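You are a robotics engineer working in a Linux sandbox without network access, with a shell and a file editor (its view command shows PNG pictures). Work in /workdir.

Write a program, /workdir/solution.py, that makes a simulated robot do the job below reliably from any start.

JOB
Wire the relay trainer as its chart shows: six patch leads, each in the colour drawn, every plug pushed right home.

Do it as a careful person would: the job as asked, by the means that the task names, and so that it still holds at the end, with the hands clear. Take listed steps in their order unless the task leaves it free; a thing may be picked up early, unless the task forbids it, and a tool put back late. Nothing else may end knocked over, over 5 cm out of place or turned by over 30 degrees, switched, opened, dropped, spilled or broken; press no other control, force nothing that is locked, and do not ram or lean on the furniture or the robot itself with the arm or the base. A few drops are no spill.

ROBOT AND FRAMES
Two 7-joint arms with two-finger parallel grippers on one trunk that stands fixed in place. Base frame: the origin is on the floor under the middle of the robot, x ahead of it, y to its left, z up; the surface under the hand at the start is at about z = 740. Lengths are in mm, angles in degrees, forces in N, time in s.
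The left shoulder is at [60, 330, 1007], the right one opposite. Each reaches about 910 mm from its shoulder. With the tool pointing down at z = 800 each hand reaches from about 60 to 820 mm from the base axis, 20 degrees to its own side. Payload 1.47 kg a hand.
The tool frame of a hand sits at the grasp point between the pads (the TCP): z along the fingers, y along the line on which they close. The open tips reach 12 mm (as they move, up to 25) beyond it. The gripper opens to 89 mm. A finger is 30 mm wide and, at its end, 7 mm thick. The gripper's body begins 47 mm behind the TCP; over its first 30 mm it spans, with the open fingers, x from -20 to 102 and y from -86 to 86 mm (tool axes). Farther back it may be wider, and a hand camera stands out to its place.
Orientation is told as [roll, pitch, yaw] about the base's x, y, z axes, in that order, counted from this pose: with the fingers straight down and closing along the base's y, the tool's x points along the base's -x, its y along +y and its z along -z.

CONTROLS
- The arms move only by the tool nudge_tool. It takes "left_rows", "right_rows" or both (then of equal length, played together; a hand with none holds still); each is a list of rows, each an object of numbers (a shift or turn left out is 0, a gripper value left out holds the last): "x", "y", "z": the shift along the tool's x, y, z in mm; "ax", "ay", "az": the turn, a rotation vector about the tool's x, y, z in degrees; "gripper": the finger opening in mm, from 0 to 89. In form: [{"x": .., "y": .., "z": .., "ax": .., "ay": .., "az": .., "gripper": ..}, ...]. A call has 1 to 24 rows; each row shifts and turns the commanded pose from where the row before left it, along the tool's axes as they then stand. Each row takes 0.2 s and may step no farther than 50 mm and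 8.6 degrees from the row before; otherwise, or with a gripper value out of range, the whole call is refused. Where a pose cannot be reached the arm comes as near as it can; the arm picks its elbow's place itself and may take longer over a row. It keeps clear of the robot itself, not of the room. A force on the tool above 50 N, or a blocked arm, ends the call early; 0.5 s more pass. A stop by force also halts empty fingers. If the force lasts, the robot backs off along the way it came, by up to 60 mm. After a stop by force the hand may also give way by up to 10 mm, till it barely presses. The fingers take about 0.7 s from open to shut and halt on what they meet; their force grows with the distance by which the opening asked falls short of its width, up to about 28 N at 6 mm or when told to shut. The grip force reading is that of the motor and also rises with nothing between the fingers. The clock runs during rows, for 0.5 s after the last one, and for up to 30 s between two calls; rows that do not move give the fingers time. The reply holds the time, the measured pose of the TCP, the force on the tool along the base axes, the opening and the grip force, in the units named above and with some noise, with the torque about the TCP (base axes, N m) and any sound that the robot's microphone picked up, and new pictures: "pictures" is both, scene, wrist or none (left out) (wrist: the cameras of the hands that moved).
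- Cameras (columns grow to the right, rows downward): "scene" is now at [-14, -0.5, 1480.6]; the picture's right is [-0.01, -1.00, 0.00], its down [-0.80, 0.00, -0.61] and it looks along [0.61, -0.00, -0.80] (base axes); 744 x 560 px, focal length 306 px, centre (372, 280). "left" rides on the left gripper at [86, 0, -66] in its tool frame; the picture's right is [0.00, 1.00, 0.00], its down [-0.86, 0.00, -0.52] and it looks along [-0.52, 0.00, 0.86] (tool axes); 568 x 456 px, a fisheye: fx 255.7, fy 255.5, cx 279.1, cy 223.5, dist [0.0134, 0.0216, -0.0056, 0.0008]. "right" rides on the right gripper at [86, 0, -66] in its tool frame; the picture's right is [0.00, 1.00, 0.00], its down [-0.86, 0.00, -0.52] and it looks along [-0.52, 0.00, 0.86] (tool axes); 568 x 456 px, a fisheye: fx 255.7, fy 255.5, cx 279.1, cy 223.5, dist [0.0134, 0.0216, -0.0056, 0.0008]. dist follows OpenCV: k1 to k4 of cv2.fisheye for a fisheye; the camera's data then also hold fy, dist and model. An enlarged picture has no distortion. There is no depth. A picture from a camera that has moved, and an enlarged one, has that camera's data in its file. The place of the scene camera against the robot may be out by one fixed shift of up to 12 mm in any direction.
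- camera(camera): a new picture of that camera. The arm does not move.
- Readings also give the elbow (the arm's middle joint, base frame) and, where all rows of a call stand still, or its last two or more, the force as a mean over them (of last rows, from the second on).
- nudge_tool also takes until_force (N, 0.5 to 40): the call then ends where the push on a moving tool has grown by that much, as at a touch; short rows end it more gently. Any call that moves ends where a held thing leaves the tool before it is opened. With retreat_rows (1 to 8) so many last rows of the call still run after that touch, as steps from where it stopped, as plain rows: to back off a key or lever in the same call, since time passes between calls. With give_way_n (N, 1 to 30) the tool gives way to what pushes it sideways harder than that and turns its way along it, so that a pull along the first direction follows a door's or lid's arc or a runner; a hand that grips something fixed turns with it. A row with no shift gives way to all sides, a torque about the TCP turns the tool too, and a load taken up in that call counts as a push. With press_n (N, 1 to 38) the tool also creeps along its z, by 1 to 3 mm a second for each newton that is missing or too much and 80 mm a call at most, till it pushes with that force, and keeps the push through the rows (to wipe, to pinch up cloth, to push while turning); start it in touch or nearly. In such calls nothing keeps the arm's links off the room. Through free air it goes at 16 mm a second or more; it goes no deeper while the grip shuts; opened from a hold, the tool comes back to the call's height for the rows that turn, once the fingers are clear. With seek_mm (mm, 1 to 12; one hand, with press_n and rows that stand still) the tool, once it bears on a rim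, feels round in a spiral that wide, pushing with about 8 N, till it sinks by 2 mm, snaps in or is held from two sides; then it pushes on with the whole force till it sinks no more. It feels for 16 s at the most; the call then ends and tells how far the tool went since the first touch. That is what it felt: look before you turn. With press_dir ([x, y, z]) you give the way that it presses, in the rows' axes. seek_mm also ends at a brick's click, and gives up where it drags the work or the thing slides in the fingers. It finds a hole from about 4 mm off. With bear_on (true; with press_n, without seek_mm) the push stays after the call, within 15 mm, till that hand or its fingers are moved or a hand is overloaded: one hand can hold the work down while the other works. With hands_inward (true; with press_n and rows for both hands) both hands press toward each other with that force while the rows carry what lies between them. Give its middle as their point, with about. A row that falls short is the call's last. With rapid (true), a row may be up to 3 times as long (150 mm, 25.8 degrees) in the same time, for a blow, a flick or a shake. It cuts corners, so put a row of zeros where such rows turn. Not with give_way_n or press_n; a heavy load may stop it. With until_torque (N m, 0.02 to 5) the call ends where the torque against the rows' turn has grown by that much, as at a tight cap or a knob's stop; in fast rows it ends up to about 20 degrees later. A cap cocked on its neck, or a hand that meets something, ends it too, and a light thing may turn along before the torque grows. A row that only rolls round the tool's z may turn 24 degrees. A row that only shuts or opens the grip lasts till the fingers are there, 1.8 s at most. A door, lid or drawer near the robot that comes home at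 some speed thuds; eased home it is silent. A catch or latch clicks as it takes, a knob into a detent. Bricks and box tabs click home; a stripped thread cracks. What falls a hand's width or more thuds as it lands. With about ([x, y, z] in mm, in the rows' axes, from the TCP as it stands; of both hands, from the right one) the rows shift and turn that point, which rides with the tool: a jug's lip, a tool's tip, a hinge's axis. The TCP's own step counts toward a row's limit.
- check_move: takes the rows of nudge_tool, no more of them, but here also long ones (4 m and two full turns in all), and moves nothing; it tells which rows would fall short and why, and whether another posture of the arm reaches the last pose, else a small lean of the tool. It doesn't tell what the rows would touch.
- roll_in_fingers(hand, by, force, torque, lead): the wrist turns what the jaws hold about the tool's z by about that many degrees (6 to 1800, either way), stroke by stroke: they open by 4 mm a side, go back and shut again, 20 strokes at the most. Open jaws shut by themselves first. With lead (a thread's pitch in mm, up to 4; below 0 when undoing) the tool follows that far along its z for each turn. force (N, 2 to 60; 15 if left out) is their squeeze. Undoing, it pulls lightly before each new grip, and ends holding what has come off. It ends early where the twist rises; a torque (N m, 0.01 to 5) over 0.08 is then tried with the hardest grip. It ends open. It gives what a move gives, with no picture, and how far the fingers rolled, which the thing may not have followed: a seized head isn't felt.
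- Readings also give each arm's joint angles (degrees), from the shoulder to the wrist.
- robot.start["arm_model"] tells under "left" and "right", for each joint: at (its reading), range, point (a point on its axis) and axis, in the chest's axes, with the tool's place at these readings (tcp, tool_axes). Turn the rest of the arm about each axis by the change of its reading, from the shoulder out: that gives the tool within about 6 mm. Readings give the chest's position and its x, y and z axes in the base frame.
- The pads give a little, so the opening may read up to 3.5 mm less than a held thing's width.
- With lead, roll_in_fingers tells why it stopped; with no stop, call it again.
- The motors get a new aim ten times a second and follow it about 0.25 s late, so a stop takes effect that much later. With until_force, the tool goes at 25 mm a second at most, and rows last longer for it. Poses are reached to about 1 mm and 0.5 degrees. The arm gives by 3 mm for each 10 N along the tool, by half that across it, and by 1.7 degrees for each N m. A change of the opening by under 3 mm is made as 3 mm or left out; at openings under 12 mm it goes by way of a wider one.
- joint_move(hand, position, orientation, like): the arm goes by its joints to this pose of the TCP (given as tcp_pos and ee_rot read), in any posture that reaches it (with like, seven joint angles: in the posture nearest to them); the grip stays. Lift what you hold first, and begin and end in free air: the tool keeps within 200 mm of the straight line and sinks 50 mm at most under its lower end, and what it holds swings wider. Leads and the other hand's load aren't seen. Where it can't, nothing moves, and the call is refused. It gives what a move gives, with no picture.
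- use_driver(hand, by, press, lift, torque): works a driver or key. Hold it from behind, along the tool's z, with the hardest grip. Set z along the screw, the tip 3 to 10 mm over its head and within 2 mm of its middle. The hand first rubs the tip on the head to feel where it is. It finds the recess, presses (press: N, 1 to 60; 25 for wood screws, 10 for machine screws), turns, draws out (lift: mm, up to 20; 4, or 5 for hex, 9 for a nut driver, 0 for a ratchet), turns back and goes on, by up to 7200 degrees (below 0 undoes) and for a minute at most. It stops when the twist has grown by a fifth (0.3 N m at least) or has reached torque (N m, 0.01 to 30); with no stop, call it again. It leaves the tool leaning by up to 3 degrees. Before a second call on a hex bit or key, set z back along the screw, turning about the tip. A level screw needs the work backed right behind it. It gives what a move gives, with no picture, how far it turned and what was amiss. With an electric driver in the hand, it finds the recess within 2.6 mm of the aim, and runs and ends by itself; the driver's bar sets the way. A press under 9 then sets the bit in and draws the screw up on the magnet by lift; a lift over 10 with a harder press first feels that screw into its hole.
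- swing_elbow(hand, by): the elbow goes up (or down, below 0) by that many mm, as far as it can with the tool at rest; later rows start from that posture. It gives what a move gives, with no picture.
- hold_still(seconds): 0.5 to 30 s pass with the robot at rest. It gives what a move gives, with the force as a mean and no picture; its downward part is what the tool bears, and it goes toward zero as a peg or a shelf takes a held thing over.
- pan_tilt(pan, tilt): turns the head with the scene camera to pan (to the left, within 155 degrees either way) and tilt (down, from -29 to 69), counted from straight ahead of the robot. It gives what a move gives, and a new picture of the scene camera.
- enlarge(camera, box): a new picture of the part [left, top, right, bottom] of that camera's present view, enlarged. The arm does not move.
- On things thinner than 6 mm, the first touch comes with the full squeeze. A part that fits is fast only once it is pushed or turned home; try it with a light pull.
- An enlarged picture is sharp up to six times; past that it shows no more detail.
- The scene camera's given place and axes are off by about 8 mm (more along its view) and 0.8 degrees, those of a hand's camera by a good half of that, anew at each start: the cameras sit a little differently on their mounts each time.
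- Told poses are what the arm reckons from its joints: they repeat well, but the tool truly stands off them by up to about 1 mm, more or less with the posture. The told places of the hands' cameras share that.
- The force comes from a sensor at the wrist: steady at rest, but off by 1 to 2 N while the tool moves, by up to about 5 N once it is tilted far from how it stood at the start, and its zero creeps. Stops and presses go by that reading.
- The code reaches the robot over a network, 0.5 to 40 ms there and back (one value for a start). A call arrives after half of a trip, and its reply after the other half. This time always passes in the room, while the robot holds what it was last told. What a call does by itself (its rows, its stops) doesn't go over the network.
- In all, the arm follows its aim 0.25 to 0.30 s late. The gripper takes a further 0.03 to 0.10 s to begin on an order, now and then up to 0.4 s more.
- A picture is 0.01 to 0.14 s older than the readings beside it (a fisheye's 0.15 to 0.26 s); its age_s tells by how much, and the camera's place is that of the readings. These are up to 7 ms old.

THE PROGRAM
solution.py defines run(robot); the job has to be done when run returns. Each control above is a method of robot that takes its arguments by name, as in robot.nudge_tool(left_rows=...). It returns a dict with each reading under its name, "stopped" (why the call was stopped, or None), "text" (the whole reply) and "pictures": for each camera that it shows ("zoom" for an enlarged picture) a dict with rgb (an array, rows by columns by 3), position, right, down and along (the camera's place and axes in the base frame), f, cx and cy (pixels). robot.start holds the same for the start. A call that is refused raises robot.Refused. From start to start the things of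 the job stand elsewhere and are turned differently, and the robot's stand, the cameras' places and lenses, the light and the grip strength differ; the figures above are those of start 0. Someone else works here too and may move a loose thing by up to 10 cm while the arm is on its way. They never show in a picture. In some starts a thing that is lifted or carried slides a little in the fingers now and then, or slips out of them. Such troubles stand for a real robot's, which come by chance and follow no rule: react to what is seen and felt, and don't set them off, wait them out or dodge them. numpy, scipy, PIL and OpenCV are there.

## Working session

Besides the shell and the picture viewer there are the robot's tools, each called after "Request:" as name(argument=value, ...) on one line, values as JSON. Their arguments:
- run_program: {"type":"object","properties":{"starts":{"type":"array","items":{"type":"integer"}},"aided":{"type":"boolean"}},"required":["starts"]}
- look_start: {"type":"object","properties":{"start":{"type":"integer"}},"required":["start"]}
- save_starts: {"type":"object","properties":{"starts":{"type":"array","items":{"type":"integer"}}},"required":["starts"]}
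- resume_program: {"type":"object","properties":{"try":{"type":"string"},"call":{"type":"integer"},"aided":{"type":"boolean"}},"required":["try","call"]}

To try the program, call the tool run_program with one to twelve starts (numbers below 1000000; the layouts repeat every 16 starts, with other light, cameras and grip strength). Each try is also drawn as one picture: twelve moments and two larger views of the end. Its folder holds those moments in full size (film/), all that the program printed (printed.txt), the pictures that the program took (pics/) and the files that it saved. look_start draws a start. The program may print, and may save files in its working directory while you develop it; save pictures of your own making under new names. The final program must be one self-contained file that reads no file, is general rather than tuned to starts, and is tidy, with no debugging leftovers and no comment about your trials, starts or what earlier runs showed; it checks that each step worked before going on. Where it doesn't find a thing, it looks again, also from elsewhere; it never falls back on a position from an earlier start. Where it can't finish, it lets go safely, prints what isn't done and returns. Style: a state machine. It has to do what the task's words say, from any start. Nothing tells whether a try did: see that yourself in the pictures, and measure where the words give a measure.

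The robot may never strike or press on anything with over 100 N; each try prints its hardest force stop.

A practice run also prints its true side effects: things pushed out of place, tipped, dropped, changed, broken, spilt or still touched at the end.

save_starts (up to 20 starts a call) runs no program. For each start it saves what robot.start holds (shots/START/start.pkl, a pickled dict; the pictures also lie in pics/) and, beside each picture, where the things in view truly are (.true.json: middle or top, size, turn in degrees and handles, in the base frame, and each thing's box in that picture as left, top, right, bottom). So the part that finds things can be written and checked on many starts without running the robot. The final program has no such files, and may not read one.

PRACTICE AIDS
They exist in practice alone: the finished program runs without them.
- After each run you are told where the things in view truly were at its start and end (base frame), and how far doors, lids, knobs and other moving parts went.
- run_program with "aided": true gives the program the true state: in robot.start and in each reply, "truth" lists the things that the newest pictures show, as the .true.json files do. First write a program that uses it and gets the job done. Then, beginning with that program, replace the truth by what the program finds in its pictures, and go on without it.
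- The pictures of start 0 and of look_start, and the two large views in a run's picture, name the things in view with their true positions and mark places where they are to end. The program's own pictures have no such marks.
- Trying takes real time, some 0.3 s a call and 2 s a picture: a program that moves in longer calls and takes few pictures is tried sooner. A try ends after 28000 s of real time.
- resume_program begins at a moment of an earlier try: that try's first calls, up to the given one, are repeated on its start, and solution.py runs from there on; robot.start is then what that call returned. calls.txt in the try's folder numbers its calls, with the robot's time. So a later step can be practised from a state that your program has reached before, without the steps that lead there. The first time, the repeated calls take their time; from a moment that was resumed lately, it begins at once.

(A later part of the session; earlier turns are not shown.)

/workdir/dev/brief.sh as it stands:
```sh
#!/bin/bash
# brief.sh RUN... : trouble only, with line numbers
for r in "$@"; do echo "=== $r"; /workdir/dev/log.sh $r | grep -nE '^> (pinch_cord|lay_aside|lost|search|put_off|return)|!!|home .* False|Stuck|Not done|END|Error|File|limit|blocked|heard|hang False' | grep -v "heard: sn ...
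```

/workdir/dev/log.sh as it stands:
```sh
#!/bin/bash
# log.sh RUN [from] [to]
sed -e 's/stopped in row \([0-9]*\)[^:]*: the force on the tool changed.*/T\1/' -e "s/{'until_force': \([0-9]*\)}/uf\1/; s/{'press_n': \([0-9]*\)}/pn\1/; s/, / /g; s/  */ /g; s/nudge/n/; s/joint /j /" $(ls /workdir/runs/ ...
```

Request:
run_program(starts=[0,1,2,3,4,5,6,7,8,9,10,11], aided=true)

```text
start 0: the program ran to its end; ended at 808 s after 479 calls; force stops 0; side effects: none; picture: runs/018_start0/film.png
truly, at the start (base frame, mm): red patch lead middle [422.0, 284.0, 743.0]; red plug middle [436.0, 162.0, 746.0], turned 57.0 degrees; red plug middle [482.0, 176.0, 746.0], turned 52.0 degrees; red patch lead middle [643.0, -383.0, 743.0]; red plug middle [640.0, -260.0, 746.0], turned 134.0 degrees; red plug middle [688.0, -268.0, 746.0], turned 12.0 degrees; yellow patch lead middle [629.0, 383.0, 743.0]; yellow plug middle [599.0, 263.0, 746.0], turned 140.0 degrees; yellow plug middle [647.0, 261.0, 746.0], turned 96.0 degrees; yellow patch lead middle [791.0, -301.0, 743.0]; yellow plug middle [811.0, -180.0, 746.0], turned 144.0 degrees; yellow plug middle [856.0, -197.0, 746.0], turned 7.0 degrees; blue patch lead middle [754.0, 401.0, 743.0]; blue plug middle [722.0, 282.0, 746.0], turned 25.0 degrees; blue plug middle [770.0, 279.0, 746.0], turned 111.0 degrees; blue patch lead middle [471.0, -330.0, 743.0]
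truly, at the end (base frame, mm): red patch lead middle [692.0, 142.0, 844.0]; red plug middle [627.0, 71.0, 799.0], turned -144.0 degrees; red plug middle [624.0, 176.0, 799.0], turned -15.0 degrees; red patch lead middle [697.0, 63.0, 842.0]; red plug middle [630.0, -30.0, 799.0], turned 19.0 degrees; red plug middle [625.0, 131.0, 799.0], turned 15.0 degrees; yellow patch lead middle [615.0, -18.0, 824.0]; yellow plug middle [628.0, 14.0, 799.0], turned 157.0 degrees; yellow plug middle [565.0, 70.0, 799.0], turned -155.0 degrees; yellow patch lead middle [619.0, -69.0, 852.0]; yellow plug middle [632.0, -126.0, 799.0], turned 6.0 degrees; yellow plug middle [569.0, -75.0, 799.0], turned -2.0 degrees; blue patch lead middle [629.0, 106.0, 857.0]; blue plug middle [566.0, 13.0, 799.0], turned -178.0 degrees; blue plug middle [562.0, 174.0, 799.0], turned 14.0 degrees; blue patch lead middle [571.0, -23.0, 833.0]
home 12 setbacks 8 []

start 1: the program ran to its end; ended at 919 s after 529 calls; force stops 1, the hardest at 50 N; side effects: none; picture: runs/018_start1/film.png
truly, at the start (base frame, mm): red patch lead middle [517.0, 288.0, 743.0]; red plug middle [528.0, 165.0, 746.0], turned 56.0 degrees; red plug middle [574.0, 179.0, 746.0], turned 51.0 degrees; red patch lead middle [640.0, -442.0, 743.0]; red plug middle [614.0, -321.0, 746.0], turned 146.0 degrees; red plug middle [662.0, -320.0, 746.0], turned 24.0 degrees; yellow patch lead middle [679.0, 283.0, 743.0]; yellow plug middle [622.0, 174.0, 746.0], turned 126.0 degrees; yellow plug middle [668.0, 160.0, 746.0], turned 82.0 degrees; yellow patch lead middle [788.0, -456.0, 743.0]; yellow plug middle [717.0, -356.0, 746.0], turned -171.0 degrees; yellow plug middle [761.0,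 -336.0, 746.0], turned 52.0 degrees; blue patch lead middle [800.0, 277.0, 743.0]; blue plug middle [726.0, 179.0, 746.0], turned 2.0 degrees; blue plug middle [769.0, 158.0, 746.0], turned 89.0 degrees; blue patch lead middle [469.0, -451.0, 743.0]
truly, at the end (base frame, mm): red patch lead middle [611.0, 71.0, 841.0]; red plug middle [576.0, 76.0, 799.0], turned -175.0 degrees; red plug middle [579.0, -29.0, 799.0], turned -101.0 degrees; red patch lead middle [604.0, -89.0, 844.0]; red plug middle [581.0, -130.0, 799.0], turned 1.0 degrees; red plug middle [577.0, 31.0, 799.0], turned -138.0 degrees; yellow patch lead middle [611.0, -48.0, 839.0]; yellow plug middle [517.0, -30.0, 800.0], turned -177.0 degrees; yellow plug middle [580.0, -86.0, 799.0], turned -19.0 degrees; yellow patch lead middle [599.0, -242.0, 823.0]; yellow plug middle [583.0, -226.0, 799.0], turned -26.0 degrees; yellow plug middle [520.0, -175.0, 799.0], turned -107.0 degrees; blue patch lead middle [540.0, 26.0, 852.0]; blue plug middle [514.0, 75.0, 800.0], turned 178.0 degrees; blue plug middle [518.0, -87.0, 799.0], turned -69.0 degrees; blue patch lead middle [536.0, -82.0, 847.0]
home 12 setbacks 6 []

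start 2: the program ran to its end; ended at 780 s after 443 calls; force stops 0; side effects: none; picture: runs/018_start2/film.png
truly, at the start (base frame, mm): red patch lead middle [455.0, 220.0, 743.0]; red plug middle [450.0, 97.0, 746.0], turned 48.0 degrees; red plug middle [498.0, 105.0, 746.0], turned 44.0 degrees; red patch lead middle [635.0, -444.0, 743.0]; red plug middle [630.0, -321.0, 746.0], turned 139.0 degrees; red plug middle [678.0, -328.0, 746.0], turned 10.0 degrees; yellow patch lead middle [654.0, 303.0, 744.0]; yellow plug middle [612.0, 185.0, 746.0], turned 172.0 degrees; yellow plug middle [661.0, 181.0, 746.0], turned -4.0 degrees; yellow patch lead middle [708.0, -462.0, 743.0]; yellow plug middle [718.0, -339.0, 746.0], turned 143.0 degrees; yellow plug middle [764.0, -352.0, 746.0], turned 12.0 degrees; blue patch lead middle [723.0, 322.0, 744.0]; blue plug middle [707.0, 200.0, 746.0], turned 177.0 degrees; blue plug middle [756.0, 203.0, 746.0], turned 5.0 degrees; blue patch lead middle [502.0, -475.0, 743.0]
truly, at the end (base frame, mm): red patch lead middle [674.0, 51.0, 833.0]; red plug middle [647.0, -41.0, 799.0], turned -153.0 degrees; red plug middle [653.0, 64.0, 799.0], turned -7.0 degrees; red patch lead middle [716.0, -57.0, 844.0]; red plug middle [642.0, -141.0, 799.0], turned 11.0 degrees; red plug middle [650.0, 19.0, 799.0], turned 21.0 degrees; yellow patch lead middle [669.0, -53.0, 832.0]; yellow plug middle [585.0, -37.0, 799.0], turned 168.0 degrees; yellow plug middle [644.0, -98.0, 799.0], turned -17.0 degrees; yellow patch lead middle [638.0, -181.0, 834.0]; yellow plug middle [637.0, -237.0, 799.0], turned 6.0 degrees; yellow plug middle [577.0, -182.0, 799.0], turned -30.0 degrees; blue patch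 lead middle [656.0, -17.0, 858.0]; blue plug middle [591.0, 67.0, 799.0], turned 160.0 degrees; blue plug middle [582.0, -94.0, 800.0], turned -99.0 degrees; blue patch lead middle [636.0, -109.0, 852.0]
home 12 setbacks 2 []

start 3: the program ran to its end; ended at 794 s after 444 calls; force stops 0; side effects: none; picture: runs/018_start3/film.png
truly, at the start (base frame, mm): red patch lead middle [445.0, 242.0, 743.0]; red plug middle [410.0, 123.0, 746.0], turned 34.0 degrees; red plug middle [458.0, 119.0, 746.0], turned 30.0 degrees; red patch lead middle [679.0, -369.0, 743.0]; red plug middle [623.0, -259.0, 746.0], turned 46.0 degrees; red plug middle [669.0, -247.0, 746.0], turned 45.0 degrees; yellow patch lead middle [684.0, 385.0, 743.0]; yellow plug middle [643.0, 269.0, 746.0], turned 134.0 degrees; yellow plug middle [690.0, 262.0, 746.0], turned 91.0 degrees; yellow patch lead middle [743.0, -360.0, 744.0]; yellow plug middle [735.0, -253.0, 747.0], turned 166.0 degrees; yellow plug middle [776.0, -231.0, 747.0], turned 167.0 degrees; blue patch lead middle [787.0, 403.0, 743.0]; blue plug middle [771.0, 281.0, 746.0], turned 32.0 degrees; blue plug middle [819.0, 284.0, 746.0], turned 118.0 degrees; blue patch lead middle [562.0, -335.0, 743.0]
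truly, at the end (base frame, mm): red patch lead middle [661.0, 126.0, 845.0]; red plug middle [597.0, 53.0, 799.0], turned -141.0 degrees; red plug middle [592.0, 157.0, 799.0], turned -15.0 degrees; red patch lead middle [668.0, 43.0, 847.0]; red plug middle [603.0, -48.0, 799.0], turned 14.0 degrees; red plug middle [594.0, 112.0, 799.0], turned 22.0 degrees; yellow patch lead middle [571.0, -43.0, 841.0]; yellow plug middle [600.0, -4.0, 802.0], turned 158.0 degrees; yellow plug middle [536.0, 49.0, 799.0], turned -114.0 degrees; yellow patch lead middle [585.0, -58.0, 829.0]; yellow plug middle [607.0, -144.0, 799.0], turned 16.0 degrees; yellow plug middle [543.0, -95.0, 799.0], turned 12.0 degrees; blue patch lead middle [559.0, 110.0, 852.0]; blue plug middle [530.0, 154.0, 799.0], turned -171.0 degrees; blue plug middle [538.0, -8.0, 799.0], turned -106.0 degrees; blue patch lead middle [540.0, -44.0, 837.0]
home 12 setbacks 1 []

start 4: the program ran to its end; ended at 801 s after 461 calls; force stops 0; side effects: none; picture: runs/018_start4/film.png
truly, at the start (base frame, mm): red patch lead middle [423.0, 270.0, 743.0]; red plug middle [479.0, 160.0, 746.0], turned 78.0 degrees; red plug middle [516.0, 190.0, 746.0], turned 73.0 degrees; red patch lead middle [650.0, -464.0, 743.0]; red plug middle [626.0, -343.0, 746.0], turned 144.0 degrees; red plug middle [674.0, -343.0, 746.0], turned 23.0 degrees; yellow patch lead middle [639.0, 285.0, 743.0]; yellow plug middle [644.0, 158.0, 746.0], turned -178.0 degrees; yellow plug middle [687.0, 176.0, 746.0], turned -176.0 degrees; yellow patch lead middle [744.0, -459.0, 743.0]; yellow plug middle [716.0, -339.0, 746.0], turned 167.0 degrees; yellow plug middle [764.0, -337.0, 746.0],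 turned 30.0 degrees; blue patch lead middle [706.0, 309.0, 743.0]; blue plug middle [733.0, 190.0, 746.0], turned 27.0 degrees; blue plug middle [776.0, 207.0, 746.0], turned 69.0 degrees; blue patch lead middle [479.0, -445.0, 743.0]
truly, at the end (base frame, mm): red patch lead middle [629.0, 46.0, 822.0]; red plug middle [609.0, 55.0, 799.0], turned -150.0 degrees; red plug middle [627.0, -48.0, 799.0], turned -21.0 degrees; red patch lead middle [685.0, -52.0, 844.0]; red plug middle [617.0, 11.0, 799.0], turned 17.0 degrees; red plug middle [644.0, -148.0, 799.0], turned -44.0 degrees; yellow patch lead middle [649.0, -39.0, 854.0]; yellow plug middle [566.0, -59.0, 800.0], turned -173.0 degrees; yellow plug middle [637.0, -104.0, 799.0], turned -22.0 degrees; yellow patch lead middle [667.0, -171.0, 834.0]; yellow plug middle [661.0, -242.0, 799.0], turned 16.0 degrees; yellow plug middle [591.0, -202.0, 799.0], turned -46.0 degrees; blue patch lead middle [591.0, -39.0, 838.0]; blue plug middle [548.0, 45.0, 799.0], turned 173.0 degrees; blue plug middle [575.0, -115.0, 799.0], turned -75.0 degrees; blue patch lead middle [597.0, -119.0, 877.0]
home 12 setbacks 0 []

start 5: the program ran to its end; ended at 827 s after 483 calls; force stops 0; side effects: none; picture: runs/018_start5/film.png
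truly, at the start (base frame, mm): red patch lead middle [568.0, 240.0, 743.0]; red plug middle [578.0, 117.0, 746.0], turned 55.0 degrees; red plug middle [624.0, 130.0, 746.0], turned 50.0 degrees; red patch lead middle [740.0, -523.0, 743.0]; red plug middle [678.0, -417.0, 746.0], turned 20.0 degrees; red plug middle [723.0, -400.0, 746.0], turned 17.0 degrees; yellow patch lead middle [679.0, 261.0, 743.0]; yellow plug middle [665.0, 138.0, 746.0], turned 147.0 degrees; yellow plug middle [713.0, 142.0, 746.0], turned 103.0 degrees; yellow patch lead middle [786.0, -519.0, 744.0]; yellow plug middle [827.0, -402.0, 746.0], turned 150.0 degrees; yellow plug middle [867.0, -428.0, 746.0], turned 150.0 degrees; blue patch lead middle [806.0, 238.0, 743.0]; blue plug middle [773.0, 120.0, 746.0], turned 24.0 degrees; blue plug middle [820.0, 116.0, 746.0], turned 110.0 degrees; blue patch lead middle [602.0, -546.0, 743.0]
truly, at the end (base frame, mm): red patch lead middle [711.0, -31.0, 839.0]; red plug middle [643.0, 9.0, 799.0], turned -174.0 degrees; red plug middle [655.0, -96.0, 799.0], turned -72.0 degrees; red patch lead middle [650.0, -71.0, 825.0]; red plug middle [648.0, -36.0, 799.0], turned 36.0 degrees; red plug middle [666.0, -196.0, 799.0], turned -43.0 degrees; yellow patch lead middle [675.0, -88.0, 847.0]; yellow plug middle [593.0, -103.0, 799.0], turned -170.0 degrees; yellow plug middle [661.0, -152.0, 799.0], turned -42.0 degrees; yellow patch lead middle [687.0, -222.0, 831.0]; yellow plug middle [676.0, -292.0, 799.0], turned 19.0 degrees; yellow plug middle [609.0, -247.0, 799.0], turned -57.0 degrees; blue patch lead middle [616.0, -88.0, 846.0]; blue plug middle [581.0, 2.0, 799.0], turned 159.0 degrees; blue plug middle [599.0, -159.0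, 799.0], turned -91.0 degrees; blue patch lead middle [656.0, -162.0, 857.0]
home 12 setbacks 4 []

start 6: the program ran to its end; ended at 826 s after 479 calls; force stops 1, the hardest at 50 N; side effects: none; picture: runs/018_start6/film.png
truly, at the start (base frame, mm): red patch lead middle [517.0, 256.0, 743.0]; red plug middle [517.0, 132.0, 746.0], turned 50.0 degrees; red plug middle [564.0, 141.0, 746.0], turned 46.0 degrees; red patch lead middle [638.0, -542.0, 743.0]; red plug middle [642.0, -419.0, 746.0], turned 131.0 degrees; red plug middle [689.0, -430.0, 746.0], turned 10.0 degrees; yellow patch lead middle [617.0, 275.0, 743.0]; yellow plug middle [606.0, 150.0, 746.0], turned 164.0 degrees; yellow plug middle [654.0, 157.0, 746.0], turned 21.0 degrees; yellow patch lead middle [761.0, -524.0, 743.0]; yellow plug middle [731.0, -405.0, 746.0], turned 168.0 degrees; yellow plug middle [778.0, -402.0, 746.0], turned 31.0 degrees; blue patch lead middle [705.0, 235.0, 743.0]; blue plug middle [737.0, 115.0, 746.0], turned 31.0 degrees; blue plug middle [778.0, 139.0, 746.0], turned 99.0 degrees; blue patch lead middle [518.0, -490.0, 743.0]
truly, at the end (base frame, mm): red patch lead middle [733.0, -51.0, 823.0]; red plug middle [663.0, 12.0, 799.0], turned 158.0 degrees; red plug middle [660.0, -92.0, 799.0], turned 179.0 degrees; red patch lead middle [730.0, -106.0, 847.0]; red plug middle [658.0, -193.0, 799.0], turned 7.0 degrees; red plug middle [662.0, -33.0, 799.0], turned 22.0 degrees; yellow patch lead middle [682.0, -95.0, 836.0]; yellow plug middle [598.0, -91.0, 799.0], turned 175.0 degrees; yellow plug middle [659.0, -149.0, 799.0], turned 55.0 degrees; yellow patch lead middle [637.0, -221.0, 839.0]; yellow plug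 middle [655.0, -289.0, 799.0], turned 9.0 degrees; yellow plug middle [595.0, -236.0, 799.0], turned -13.0 degrees; blue patch lead middle [631.0, -79.0, 842.0]; blue plug middle [601.0, 14.0, 799.0], turned 158.0 degrees; blue plug middle [597.0, -148.0, 799.0], turned -94.0 degrees; blue patch lead middle [627.0, -153.0, 848.0]
home 12 setbacks 5 []

start 7: the program ran to its end; ended at 837 s after 468 calls; force stops 0; side effects: none; picture: runs/018_start7/film.png
truly, at the start (base frame, mm): red patch lead middle [529.0, 407.0, 743.0]; red plug middle [503.0, 286.0, 746.0], turned 39.0 degrees; red plug middle [551.0, 286.0, 746.0], turned 34.0 degrees; red patch lead middle [675.0, -392.0, 743.0]; red plug middle [632.0, -275.0, 746.0], turned 22.0 degrees; red plug middle [672.0, -271.0, 746.0], turned 15.0 degrees; yellow patch lead middle [684.0, 398.0, 743.0]; yellow plug middle [643.0, 282.0, 746.0], turned 108.0 degrees; yellow plug middle [690.0, 275.0, 746.0], turned 152.0 degrees; yellow patch lead middle [757.0, -372.0, 743.0]; yellow plug middle [729.0, -254.0, 746.0], turned 178.0 degrees; yellow plug middle [776.0, -249.0, 746.0], turned 170.0 degrees; blue patch lead middle [767.0, 391.0, 743.0]; blue plug middle [785.0, 269.0, 746.0], turned 166.0 degrees; blue plug middle [830.0, 287.0, 746.0], turned 152.0 degrees; blue patch lead middle [528.0, -392.0, 743.0]
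truly, at the end (base frame, mm): red patch lead middle [608.0, 148.0, 844.0]; red plug middle [564.0, 156.0, 799.0], turned -169.0 degrees; red plug middle [585.0, 53.0, 799.0], turned -51.0 degrees; red patch lead middle [601.0, -1.0, 821.0]; red plug middle [606.0, -46.0, 799.0], turned 1.0 degrees; red plug middle [573.0, 112.0, 800.0], turned 180.0 degrees; yellow patch lead middle [625.0, 49.0, 841.0]; yellow plug middle [525.0, 40.0, 799.0], turned 162.0 degrees; yellow plug middle [597.0, -3.0, 799.0], turned -120.0 degrees; yellow patch lead middle [602.0, -89.0, 832.0]; yellow plug middle [626.0, -140.0, 799.0], turned 30.0 degrees; yellow plug middle [554.0, -102.0, 799.0], turned -52.0 degrees; blue patch lead middle [528.0, 88.0, 828.0]; blue plug middle [503.0, 143.0, 799.0], turned -170.0 degrees; blue plug middle [536.0, -15.0, 799.0], turned 10.0 degrees; blue patch lead middle [530.0, -49.0, 815.0]
home 12 setbacks 3 []

start 8: the program ran to its end; ended at 783 s after 456 calls; force stops 0; side effects: none; picture: runs/018_start8/film.png
truly, at the start (base frame, mm): red patch lead middle [595.0, 397.0, 743.0]; red plug middle [516.0, 301.0, 746.0], turned -20.0 degrees; red plug middle [560.0, 279.0, 747.0], turned -171.0 degrees; red patch lead middle [672.0, -375.0, 743.0]; red plug middle [626.0, -260.0, 746.0], turned 159.0 degrees; red plug middle [673.0, -251.0, 746.0], turned 29.0 degrees; yellow patch lead middle [630.0, 387.0, 743.0]; yellow plug middle [603.0, 271.0, 746.0], turned 6.0 degrees; yellow plug middle [654.0, 262.0, 746.0], turned 2.0 degrees; yellow patch lead middle [751.0, -401.0, 743.0]; yellow plug middle [740.0, -278.0, 746.0], turned 153.0 degrees; yellow plug middle [787.0, -283.0, 746.0], turned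 21.0 degrees; blue patch lead middle [744.0, 407.0, 743.0]; blue plug middle [726.0, 285.0, 746.0], turned 31.0 degrees; blue plug middle [774.0, 287.0, 746.0], turned 118.0 degrees; blue patch lead middle [545.0, -354.0, 743.0]
truly, at the end (base frame, mm): red patch lead middle [626.0, 152.0, 837.0]; red plug middle [598.0, 164.0, 799.0], turned -178.0 degrees; red plug middle [596.0, 59.0, 799.0], turned -30.0 degrees; red patch lead middle [665.0, 40.0, 848.0]; red plug middle [595.0, -42.0, 799.0], turned 23.0 degrees; red plug middle [597.0, 119.0, 799.0], turned -45.0 degrees; yellow patch lead middle [566.0, -33.0, 844.0]; yellow plug middle [596.0, 2.0, 799.0], turned -28.0 degrees; yellow plug middle [534.0, 60.0, 799.0], turned -174.0 degrees; yellow patch lead middle [604.0, -149.0, 811.0]; yellow plug middle [594.0, -138.0, 799.0], turned -6.0 degrees; yellow plug middle [533.0, -85.0, 799.0], turned -161.0 degrees; blue patch lead middle [543.0, 115.0, 817.0]; blue plug middle [536.0, 165.0, 799.0], turned -177.0 degrees; blue plug middle [534.0, 3.0, 799.0], turned -85.0 degrees; blue patch lead middle [524.0, -32.0, 829.0]
home 12 setbacks 3 []

start 9: the program ran to its end; ended at 826 s after 475 calls; force stops 0; side effects: none; picture: runs/018_start9/film.png
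truly, at the start (base frame, mm): red patch lead middle [549.0, 305.0, 743.0]; red plug middle [559.0, 182.0, 746.0], turned 55.0 degrees; red plug middle [605.0, 195.0, 746.0], turned 51.0 degrees; red patch lead middle [703.0, -448.0, 743.0]; red plug middle [678.0, -335.0, 746.0], turned 179.0 degrees; red plug middle [725.0, -320.0, 746.0], turned -179.0 degrees; yellow patch lead middle [741.0, 314.0, 743.0]; yellow plug middle [678.0, 208.0, 746.0], turned 123.0 degrees; yellow plug middle [723.0, 192.0, 746.0], turned 80.0 degrees; yellow patch lead middle [855.0, -421.0, 743.0]; yellow plug middle [784.0, -320.0, 746.0], turned -171.0 degrees; yellow plug middle [828.0, -301.0, 746.0], turned 52.0 degrees; blue patch lead middle [855.0, 291.0, 743.0]; blue plug middle [826.0, 171.0, 746.0], turned 26.0 degrees; blue plug middle [874.0, 169.0, 746.0], turned 113.0 degrees; blue patch lead middle [643.0, -476.0, 743.0]
truly, at the end (base frame, mm): red patch lead middle [659.0, 52.0, 818.0]; red plug middle [636.0, 66.0, 799.0], turned -178.0 degrees; red plug middle [646.0, -38.0, 799.0], turned -54.0 degrees; red patch lead middle [717.0, -44.0, 848.0]; red plug middle [656.0, -139.0, 799.0], turned 9.0 degrees; red plug middle [641.0, 21.0, 799.0], turned 33.0 degrees; yellow patch lead middle [662.0, -37.0, 835.0]; yellow plug middle [585.0, -44.0, 799.0], turned -175.0 degrees; yellow plug middle [652.0, -95.0, 799.0], turned 47.0 degrees; yellow patch lead middle [602.0, -160.0, 797.0]; yellow plug middle [421.0, -119.0, 749.0], turned -138.0 degrees; yellow plug middle [665.0, -235.0, 799.0], turned 10.0 degrees; blue patch lead middle [587.0, 15.0, 831.0]; blue plug middle [575.0, 60.0, 799.0], turned 148.0 degrees; blue plug middle [590.0, -101.0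, 799.0], turned -59.0 degrees; blue patch lead middle [594.0, -94.0, 830.0]
home 11 setbacks 12 ['Stuck: a yellow plug is not to be found.', 'Not done: the yellow lead from X1 to 14.']

start 10: the program ran to its end; ended at 744 s after 421 calls; force stops 0; side effects: none; picture: runs/018_start10/film.png
truly, at the start (base frame, mm): red patch lead middle [428.0, 263.0, 743.0]; red plug middle [413.0, 141.0, 746.0], turned 44.0 degrees; red plug middle [461.0, 144.0, 746.0], turned 39.0 degrees; red patch lead middle [652.0, -411.0, 743.0]; red plug middle [627.0, -290.0, 746.0], turned 145.0 degrees; red plug middle [675.0, -290.0, 746.0], turned 23.0 degrees; yellow patch lead middle [705.0, 318.0, 743.0]; yellow plug middle [631.0, 219.0, 746.0], turned 118.0 degrees; yellow plug middle [675.0, 199.0, 746.0], turned 74.0 degrees; yellow patch lead middle [787.0, -397.0, 743.0]; yellow plug middle [727.0, -290.0, 746.0], turned -177.0 degrees; yellow plug middle [773.0, -275.0, 746.0], turned 45.0 degrees; blue patch lead middle [804.0, 311.0, 743.0]; blue plug middle [766.0, 194.0, 746.0], turned 21.0 degrees; blue plug middle [814.0, 188.0, 746.0], turned 108.0 degrees; blue patch lead middle [472.0, -402.0, 743.0]
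truly, at the end (base frame, mm): red patch lead middle [683.0, 64.0, 843.0]; red plug middle [612.0, -5.0, 799.0], turned -153.0 degrees; red plug middle [620.0, 100.0, 799.0], turned -3.0 degrees; red patch lead middle [680.0, -20.0, 844.0]; red plug middle [604.0, -105.0, 799.0], turned 15.0 degrees; red plug middle [616.0, 55.0, 799.0], turned 3.0 degrees; yellow patch lead middle [595.0, -93.0, 826.0]; yellow plug middle [607.0, -62.0, 799.0], turned 144.0 degrees; yellow plug middle [550.0, 0.0, 799.0], turned -160.0 degrees; yellow patch lead middle [582.0, -117.0, 844.0]; yellow plug middle [596.0, -201.0, 799.0], turned 7.0 degrees; yellow plug middle [538.0, -144.0, 799.0], turned 23.0 degrees; blue patch lead middle [615.0, 33.0, 860.0]; blue plug middle [545.0, -57.0, 799.0], turned -176.0 degrees; blue plug middle [558.0, 105.0, 799.0], turned 3.0 degrees; blue patch lead middle [531.0, -89.0, 816.0]
home 12 setbacks 0 []

start 11: the program ran to its end; ended at 1179 s after 671 calls; force stops 0; side effects: none; picture: runs/018_start11/film.png
truly, at the start (base frame, mm): red patch lead middle [621.0, 227.0, 743.0]; red plug middle [560.0, 120.0, 746.0], turned 21.0 degrees; red plug middle [606.0, 105.0, 746.0], turned 17.0 degrees; red patch lead middle [721.0, -507.0, 743.0]; red plug middle [697.0, -385.0, 746.0], turned 144.0 degrees; red plug middle [745.0, -386.0, 746.0], turned 22.0 degrees; yellow patch lead middle [725.0, 232.0, 744.0]; yellow plug middle [666.0, 122.0, 746.0], turned 156.0 degrees; yellow plug middle [708.0, 112.0, 746.0], turned 162.0 degrees; yellow patch lead middle [823.0, -500.0, 743.0]; yellow plug middle [802.0, -378.0, 746.0], turned 164.0 degrees; yellow plug middle [850.0, -379.0, 746.0], turned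 26.0 degrees; blue patch lead middle [786.0, 220.0, 743.0]; blue plug middle [753.0, 101.0, 746.0], turned -2.0 degrees; blue plug middle [802.0, 97.0, 746.0], turned 92.0 degrees; blue patch lead middle [551.0, -498.0, 743.0]
truly, at the end (base frame, mm): red patch lead middle [675.0, -8.0, 840.0]; red plug middle [634.0, 6.0, 800.0], turned 175.0 degrees; red plug middle [641.0, -99.0, 799.0], turned -78.0 degrees; red patch lead middle [637.0, -75.0, 826.0]; red plug middle [637.0, -39.0, 799.0], turned 28.0 degrees; red plug middle [648.0, -199.0, 799.0], turned -52.0 degrees; yellow patch lead middle [660.0, -92.0, 851.0]; yellow plug middle [579.0, -103.0, 799.0], turned 172.0 degrees; yellow plug middle [645.0, -156.0, 799.0], turned -7.0 degrees; yellow patch lead middle [669.0, -238.0, 825.0]; yellow plug middle [655.0, -295.0, 799.0], turned 8.0 degrees; yellow plug middle [589.0, -248.0, 799.0], turned -114.0 degrees; blue patch lead middle [541.0, -67.0, 809.0]; blue plug middle [376.0, 10.0, 748.0], turned 148.0 degrees; blue plug middle [583.0, -160.0, 801.0], turned 154.0 degrees; blue patch lead middle [583.0, -152.0, 820.0]
home 11 setbacks 20 ['Stuck: the bore of socket -1 cannot be found.', 'Not done: the blue lead from -1 to A2.']
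```

```bash
cd /workdir; dev/brief.sh 018_start{0,1,2,3,4,5,6,7,8,9,10,11} | cut -c1-110 | sed 's/ a \(red\|yellow\|blue\) plug/ \1/'
```

```text
=== 018_start0
562: !! setback 0 blue is not to be found
570: !! setback 1 blue is not to be found
578: !! setback 2 blue is not to be found
586: !! setback 3 blue is not to be found
594: !! setback 4 blue is not to be found
602: !! setback 5 blue is not to be found
626: !! setback 6 the plug or the trainer does not keep its place
636: !! setback 7 the plug or the trainer does not keep its place
683:END calls 479 sim 807.6 real 1729
=== 018_start1
198: #151 n r t268 [567.6 27.4 844.6] F[-0.7 -1.5 -1.8] w6.0 pn12 stopped in row 6 (right hand): the force on 
371:> lay_aside ('yellow' 'A1' 'mid[394.4 161.6 751. ] az122 el-18')
377: !! setback 0 yellow cannot be taken well
396:> lay_aside ('yellow' 'A1' 'mid[393.3 191.7 749.8] az117 el-14')
402: !! setback 1 yellow cannot be taken well
419:> lay_aside ('yellow' 'A1' 'mid[396.8 186.7 751.3] az115 el-15')
425: !! setback 2 yellow cannot be taken well
442:> lay_aside ('yellow' 'A1' 'mid[388.7 189.5 749.2] az116 el-12')
448: !! setback 3 yellow cannot be taken well
504: !! setback 0 blue cannot be picked up
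518:> lay_aside ('blue' '-2' 'mid[ 514. -333.2 743.8] az58 el0')
526: !! setback 1 blue cannot be taken well
747:END calls 529 sim 918.7 real 1850
=== 018_start2
367:> lay_aside ('yellow' 'A1' 'mid[463.4 176.6 749.3] az125 el-10')
373: !! setback 0 yellow cannot be taken well
518: !! setback 0 blue does not lie still
627:END calls 443 sim 779.7 real 1583
=== 018_start3
146: !! setback 0 the plug or the trainer does not keep its place
621:END calls 444 sim 793.6 real 1723
=== 018_start4
634:END calls 461 sim 800.8 real 1766
=== 018_start5
210: !! setback 0 yellow does not lie still
308: !! setback 0 the bore of socket 14 cannot be found
466: !! setback 0 the plug or the trainer does not keep its place
481: !! setback 1 the bore of socket X2 cannot be found
675:END calls 483 sim 827.4 real 1839
=== 018_start6
192: #145 n r t255 [644.9 -38.4 811.8] F[3.9 -1.5 -3.0] w12.7 d14.2 pn9 stopped in row 7 (right hand): the for
366:> lay_aside ('yellow' 'A1' 'mid[477.9 117.8 748.4] az121 el-12')
372: !! setback 0 yellow cannot be taken well
428: !! setback 0 blue cannot be picked up
442:> lay_aside ('blue' '-2' 'mid[ 435.6 -396.9 743.1] az119 el-0')
448: !! setback 1 blue cannot be taken well
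460: !! setback 2 blue cannot be picked up
474:> lay_aside ('blue' '-2' 'mid[ 385.3 -199.1 743.3] az158 el-1')
480: !! setback 3 blue cannot be taken well
685:END calls 479 sim 825.7 real 1694
=== 018_start7
335: !! setback 0 the bore of socket A1 cannot be found
337:> lay_aside ('yellow' 'A1' 'mid[643.5 280.5 746.1] az-98 el0')
344: !! setback 1 yellow cannot be taken well
413:> lay_aside ('yellow' 'A1' 'mid[ 424.3 -191.9 747.2] az-121 el-14')
419: !! setback 0 yellow cannot be taken well
667:END calls 468 sim 836.9 real 1805
=== 018_start8
121: !! setback 0 red cannot be picked up
135:> lay_aside ('red' '+2' 'mid[ 625.3 -259.1 743.6] az101 el-0')
141: !! setback 1 red cannot be taken well
332: !! setback 0 yellow does not lie still
644:END calls 456 sim 782.9 real 1647
=== 018_start9
211: !! setback 0 yellow is not to be found
216: !! setback 1 yellow is not to be found
218:> search_plug 
224: !! setback 2 yellow is not to be found
229: !! setback 3 yellow is not to be found
231:> search_plug 
237: !! setback 4 yellow does not lie still
242: !! setback 5 yellow is not to be found
247: !! setback 6 yellow is not to be found
249:> search_plug 
253: !! setback 7 yellow is not to be found
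255:> search_plug 
261: !! setback 8 yellow is not to be found
262:Stuck: yellow is not to be found.
263:> put_off 
277:> lay_aside ('yellow' 'X1' 'mid[ 827.3 -300.6 746. ] az113 el-0')
283: !! setback 0 yellow cannot be taken well
431: !! setback 0 blue does not lie still
542:> lay_aside ('blue' '-1' 'mid[825. 170.5 746. ] az-92 el-0')
550: !! setback 0 blue cannot be taken well
663:Not done: the yellow lead from X1 to 14.
664:END calls 475 sim 826.2 real 1659
=== 018_start10
594:END calls 421 sim 743.5 real 1555
=== 018_start11
105: !! setback 0 the plug or the trainer does not keep its place
243: !! setback 0 yellow cannot be picked up
257:> lay_aside ('yellow' 'X1' 'mid[ 802. -378.6 747. ] az89 el-0')
263: !! setback 1 yellow cannot be taken well
385: !! setback 0 the plug or the trainer does not keep its place
434:> lay_aside ('yellow' 'A1' 'mid[437.4 91.7 746.9] az126 el-13')
440: !! setback 0 yellow cannot be taken well
466: !! setback 1 the plug or the trainer does not keep its place
561: !! setback 0 blue cannot be picked up
575:> lay_aside ('blue' 'X2' 'mid[406.1 83.1 743.9] az174 el-0')
581: !! setback 1 blue cannot be taken well
597: !! setback 2 blue cannot be picked up
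611:> lay_aside ('blue' 'X2' 'mid[386.8 79.9 744.2] az173 el-0')
617: !! setback 3 blue cannot be taken well
669:> pinch_cord ('blue' '-1' 'mid[573.2 -53.2 792. ] az153 el-0')
676: !! setback 0 blue cannot be got at
680: !! setback 1 blue is not to be found
682:> search_plug 
723: !! setback 2 the bore of socket -1 cannot be found
725:> lay_aside ('blue' '-1' 'mid[748. 97.7 746.9] az-98 el-0')
733: !! setback 3 blue cannot be taken well
765: !! setback 4 the plug cannot be made out between the fingers
768:> lay_aside ('blue' '-1' 'mid[554.6 195.5 747. ] az46 el0')
775: !! setback 5 blue cannot be taken well
810: !! setback 6 the bore of socket -1 cannot be found
812:> lay_aside ('blue' '-1' 'mid[401.7 69.5 751. ] az140 el-15')
820: !! setback 7 blue cannot be taken well
875: !! setback 8 the bore of socket -1 cannot be found
876:Stuck: the bore of socket -1 cannot be found.
877:> put_off 
914: !! setback 0 the plug or the trainer does not keep its place
959:Not done: the blue lead from -1 to A2.
960:END calls 671 sim 1179.3 real 2380
```

```bash
cd /workdir; for i in 0 1 2 3 4 5 6 7 8 9 10 11; do echo -n "$i: "; grep standing runs/018_start$i/log.txt | sed 's/ *standing //; s/ True//; s/, /\//; s/[][]//g' | tr '\n' ' '; echo; done; dev/log.sh 018_start3 | grep -B24 "home A1" | cut -c1-120
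```

```text
0: S3 -1.31/0.59 +1 -0.93/0.6 11 -1.11/0.54 +2 -1.51/0.67 A1 -1.38/0.59 S4 -1.49/0.59 X1 -1.61/0.61 14 -1.84/0.55 A2 -1.57/0.56 -1 -0.59/0.59 X2 -0.73/0.53 -2 -1.25/0.61 
1: S3 -0.89/0.49 +1 -1.4/0.51 +2 -1.44/0.6 11 -1.47/0.57 A1 -1.74/0.57 S4 0.26/0.65 X1 -1.99/0.49 14 -1.21/0.68 -1 -0.63/0.58 A2 -1.79/0.57 -2 -1.93/0.52 X2 -1.43/0.57 
2: S3 -1.63/0.47 +1 -2.01/0.54 11 -1.07/0.48 +2 -0.9/0.6 S4 -1.49/0.64 A1 -1.55/0.59 X1 -0.84/0.64 14 -1.21/0.66 A2 0.31/0.57 -1 -2.11/0.56 -2 -1.8/0.6 X2 -0.87/0.53 
3: S3 -1.22/0.51 +1 -0.84/0.51 11 -3.52/0.57 +2 -0.76/0.53 A1 1.82/0.56 S4 -0.96/0.59 X1 -2.26/0.57 14 -1.71/0.51 -1 -0.63/0.58 A2 -1.64/0.57 -2 -0.84/0.63 X2 -2.03/0.46 
4: +1 -2.48/0.6 S3 -2.06/0.57 +2 -2.32/0.41 11 -1.01/0.6 S4 -0.15/0.55 A1 -1.37/0.6 X1 -0.45/0.59 14 -0.46/0.64 A2 -1.87/0.66 -1 -2.97/0.62 -2 -2.26/0.6 X2 -0.03/0.62 
5: +1 -1.76/0.44 S3 -1.6/0.58 +2 -3.45/0.43 11 -1.46/0.64 S4 -1.31/0.68 A1 -1.53/0.66 14 -1.3/0.59 X1 -0.94/0.49 -1 -2.38/0.59 A2 -2.4/0.65 X2 -1.48/0.73 -2 -1.85/0.62 
6: +1 -1.33/0.58 S3 -0.95/0.64 +2 -1.15/0.53 11 -0.27/0.46 S4 -0.72/0.61 A1 -0.1/0.48 X1 -1.0/0.53 14 -0.75/0.58 -1 -1.51/0.6 A2 -1.57/0.62 -2 -1.12/0.59 X2 -0.6/0.66 
7: +1 -2.85/0.49 S3 -1.75/0.51 11 -1.16/0.54 +2 -1.2/0.58 S4 -2.65/0.57 A1 -1.5/0.57 X1 -0.59/0.63 14 -0.87/0.65 A2 -2.23/0.68 -1 -2.9/0.54 X2 -0.58/0.45 -2 -2.65/0.56 
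8: +1 -1.6/0.57 S3 -1.32/0.54 11 -1.44/0.57 +2 -1.7/0.55 A1 -1.25/0.49 S4 -1.27/0.58 X1 -0.89/0.59 14 4.66/0.31 -1 -1.9/0.49 A2 -1.37/0.53 X2 -1.38/0.59 -2 -2.01/0.59 
9: +1 -1.18/0.45 S3 -1.37/0.63 11 -1.5/0.64 +2 -1.23/0.59 S4 -0.79/0.57 A1 -0.69/0.59 X1 -1.36/0.55 -1 -1.5/0.66 A2 -1.84/0.62 -2 2.56/0.36 X2 -1.62/0.64 
10: +1 -1.4/0.58 S3 -1.25/0.59 11 -2.84/0.46 +2 -1.48/0.57 A1 -0.41/0.51 S4 -2.18/0.54 14 -1.7/0.56 X1 -1.62/0.61 A2 -1.51/0.58 -1 -1.74/0.6 X2 -1.58/0.57 -2 -1.27/0.58 
11: +1 6.1/0.4 S3 -1.43/0.57 +2 -1.25/0.51 11 -1.2/0.57 S4 -0.91/0.68 A1 -1.31/0.54 X1 -1.39/0.61 14 -1.13/0.57 A2 -0.58/0.72 -2 -1.47/0.52 X2 -1.5/0.6 
 #255 joint_move REFUSED it found no way there; nothing moved [534.5 -24.9 860.4] [ 42.5 38.5 2.8 134.2 19.7 -63.7 -4.3]
 #256 n l t462 [534.2 -25.0 861.0] F[-0.4 1.2 0.8] w12.7 
> aim 
 measure_held_plug mid[ 1.4 -0.4 23.9] az180 el21 share 0.86
 held [-26.2 -0.3 34.4] [-0.935 0.004 0.355] now mid[554.9 -34.9 854.1] az-61 el-89 target [600.5 -4.1 784.9]
 truth [556.0 -35.0 853.0] 1 est-truth [-1.1 0.1 1.1]
> start_plug 
 #259 n l t466 [566.3 12.7 829.5] F[-0.5 1.1 0.8] w12.7 d-8.2 
 #260 n l t467 [566.2 12.9 824.2] F[-0.7 1.1 1.4] w12.7 d-2.5 uf3 T6
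 #261 n l t469 [579.2 6.2 827.7] F[-0.7 1.1 0.8] w12.7 d-3.0 
 #262 n l t471 [579.2 5.5 819.3] F[-0.2 0.7 1.3] w12.7 d5.4 uf3 T6
 #263 n l t473 [578.9 5.7 816.0] F[-0.2 0.1 5.9] w12.7 d8.7 pn9 
 #264 n l t475 [578.6 5.8 811.5] F[-2.1 2.0 14.8] w12.7 d12.9 pn15 
> seat_plug 
 #265 n l t476 [578.7 5.9 811.5] F[-0.2 1.1 1.0] w23.6 
 #266 n l t478 [591.0 -1.0 836.9] F[-0.5 1.0 0.8] w23.6 
 #267 n l t478 [593.2 -0.1 846.0] F[-0.6 0.9 0.5] w23.6 
 #268 n l t480 [593.5 -0.0 846.2] F[-0.6 0.9 0.8] w5.5 
 #269 n l t481 [594.1 -1.0 846.0] F[-0.2 1.6 11.7] w5.5 pn12 
 #270 n l t483 [595.0 -1.2 844.3] F[-1.1 1.8 20.8] w5.5 pn22 
 #271 n l t485 [594.3 -2.5 836.6] F[-2.5 1.3 28.4] w6.1 pn30 ['heard: snap'] 
 #272 n l t487 [592.2 -1.8 838.5] F[0.4 0.3 4.5] w6.1 pn2 
 #273 n l t488 [592.0 -0.6 836.3] F[-0.5 1.2 1.0] w23.9 
 #274 n l t490 [514.8 37.3 914.5] F[-0.3 1.1 1.0] w23.9 
 home A1 True bias [0.5 0. 0. ]
```

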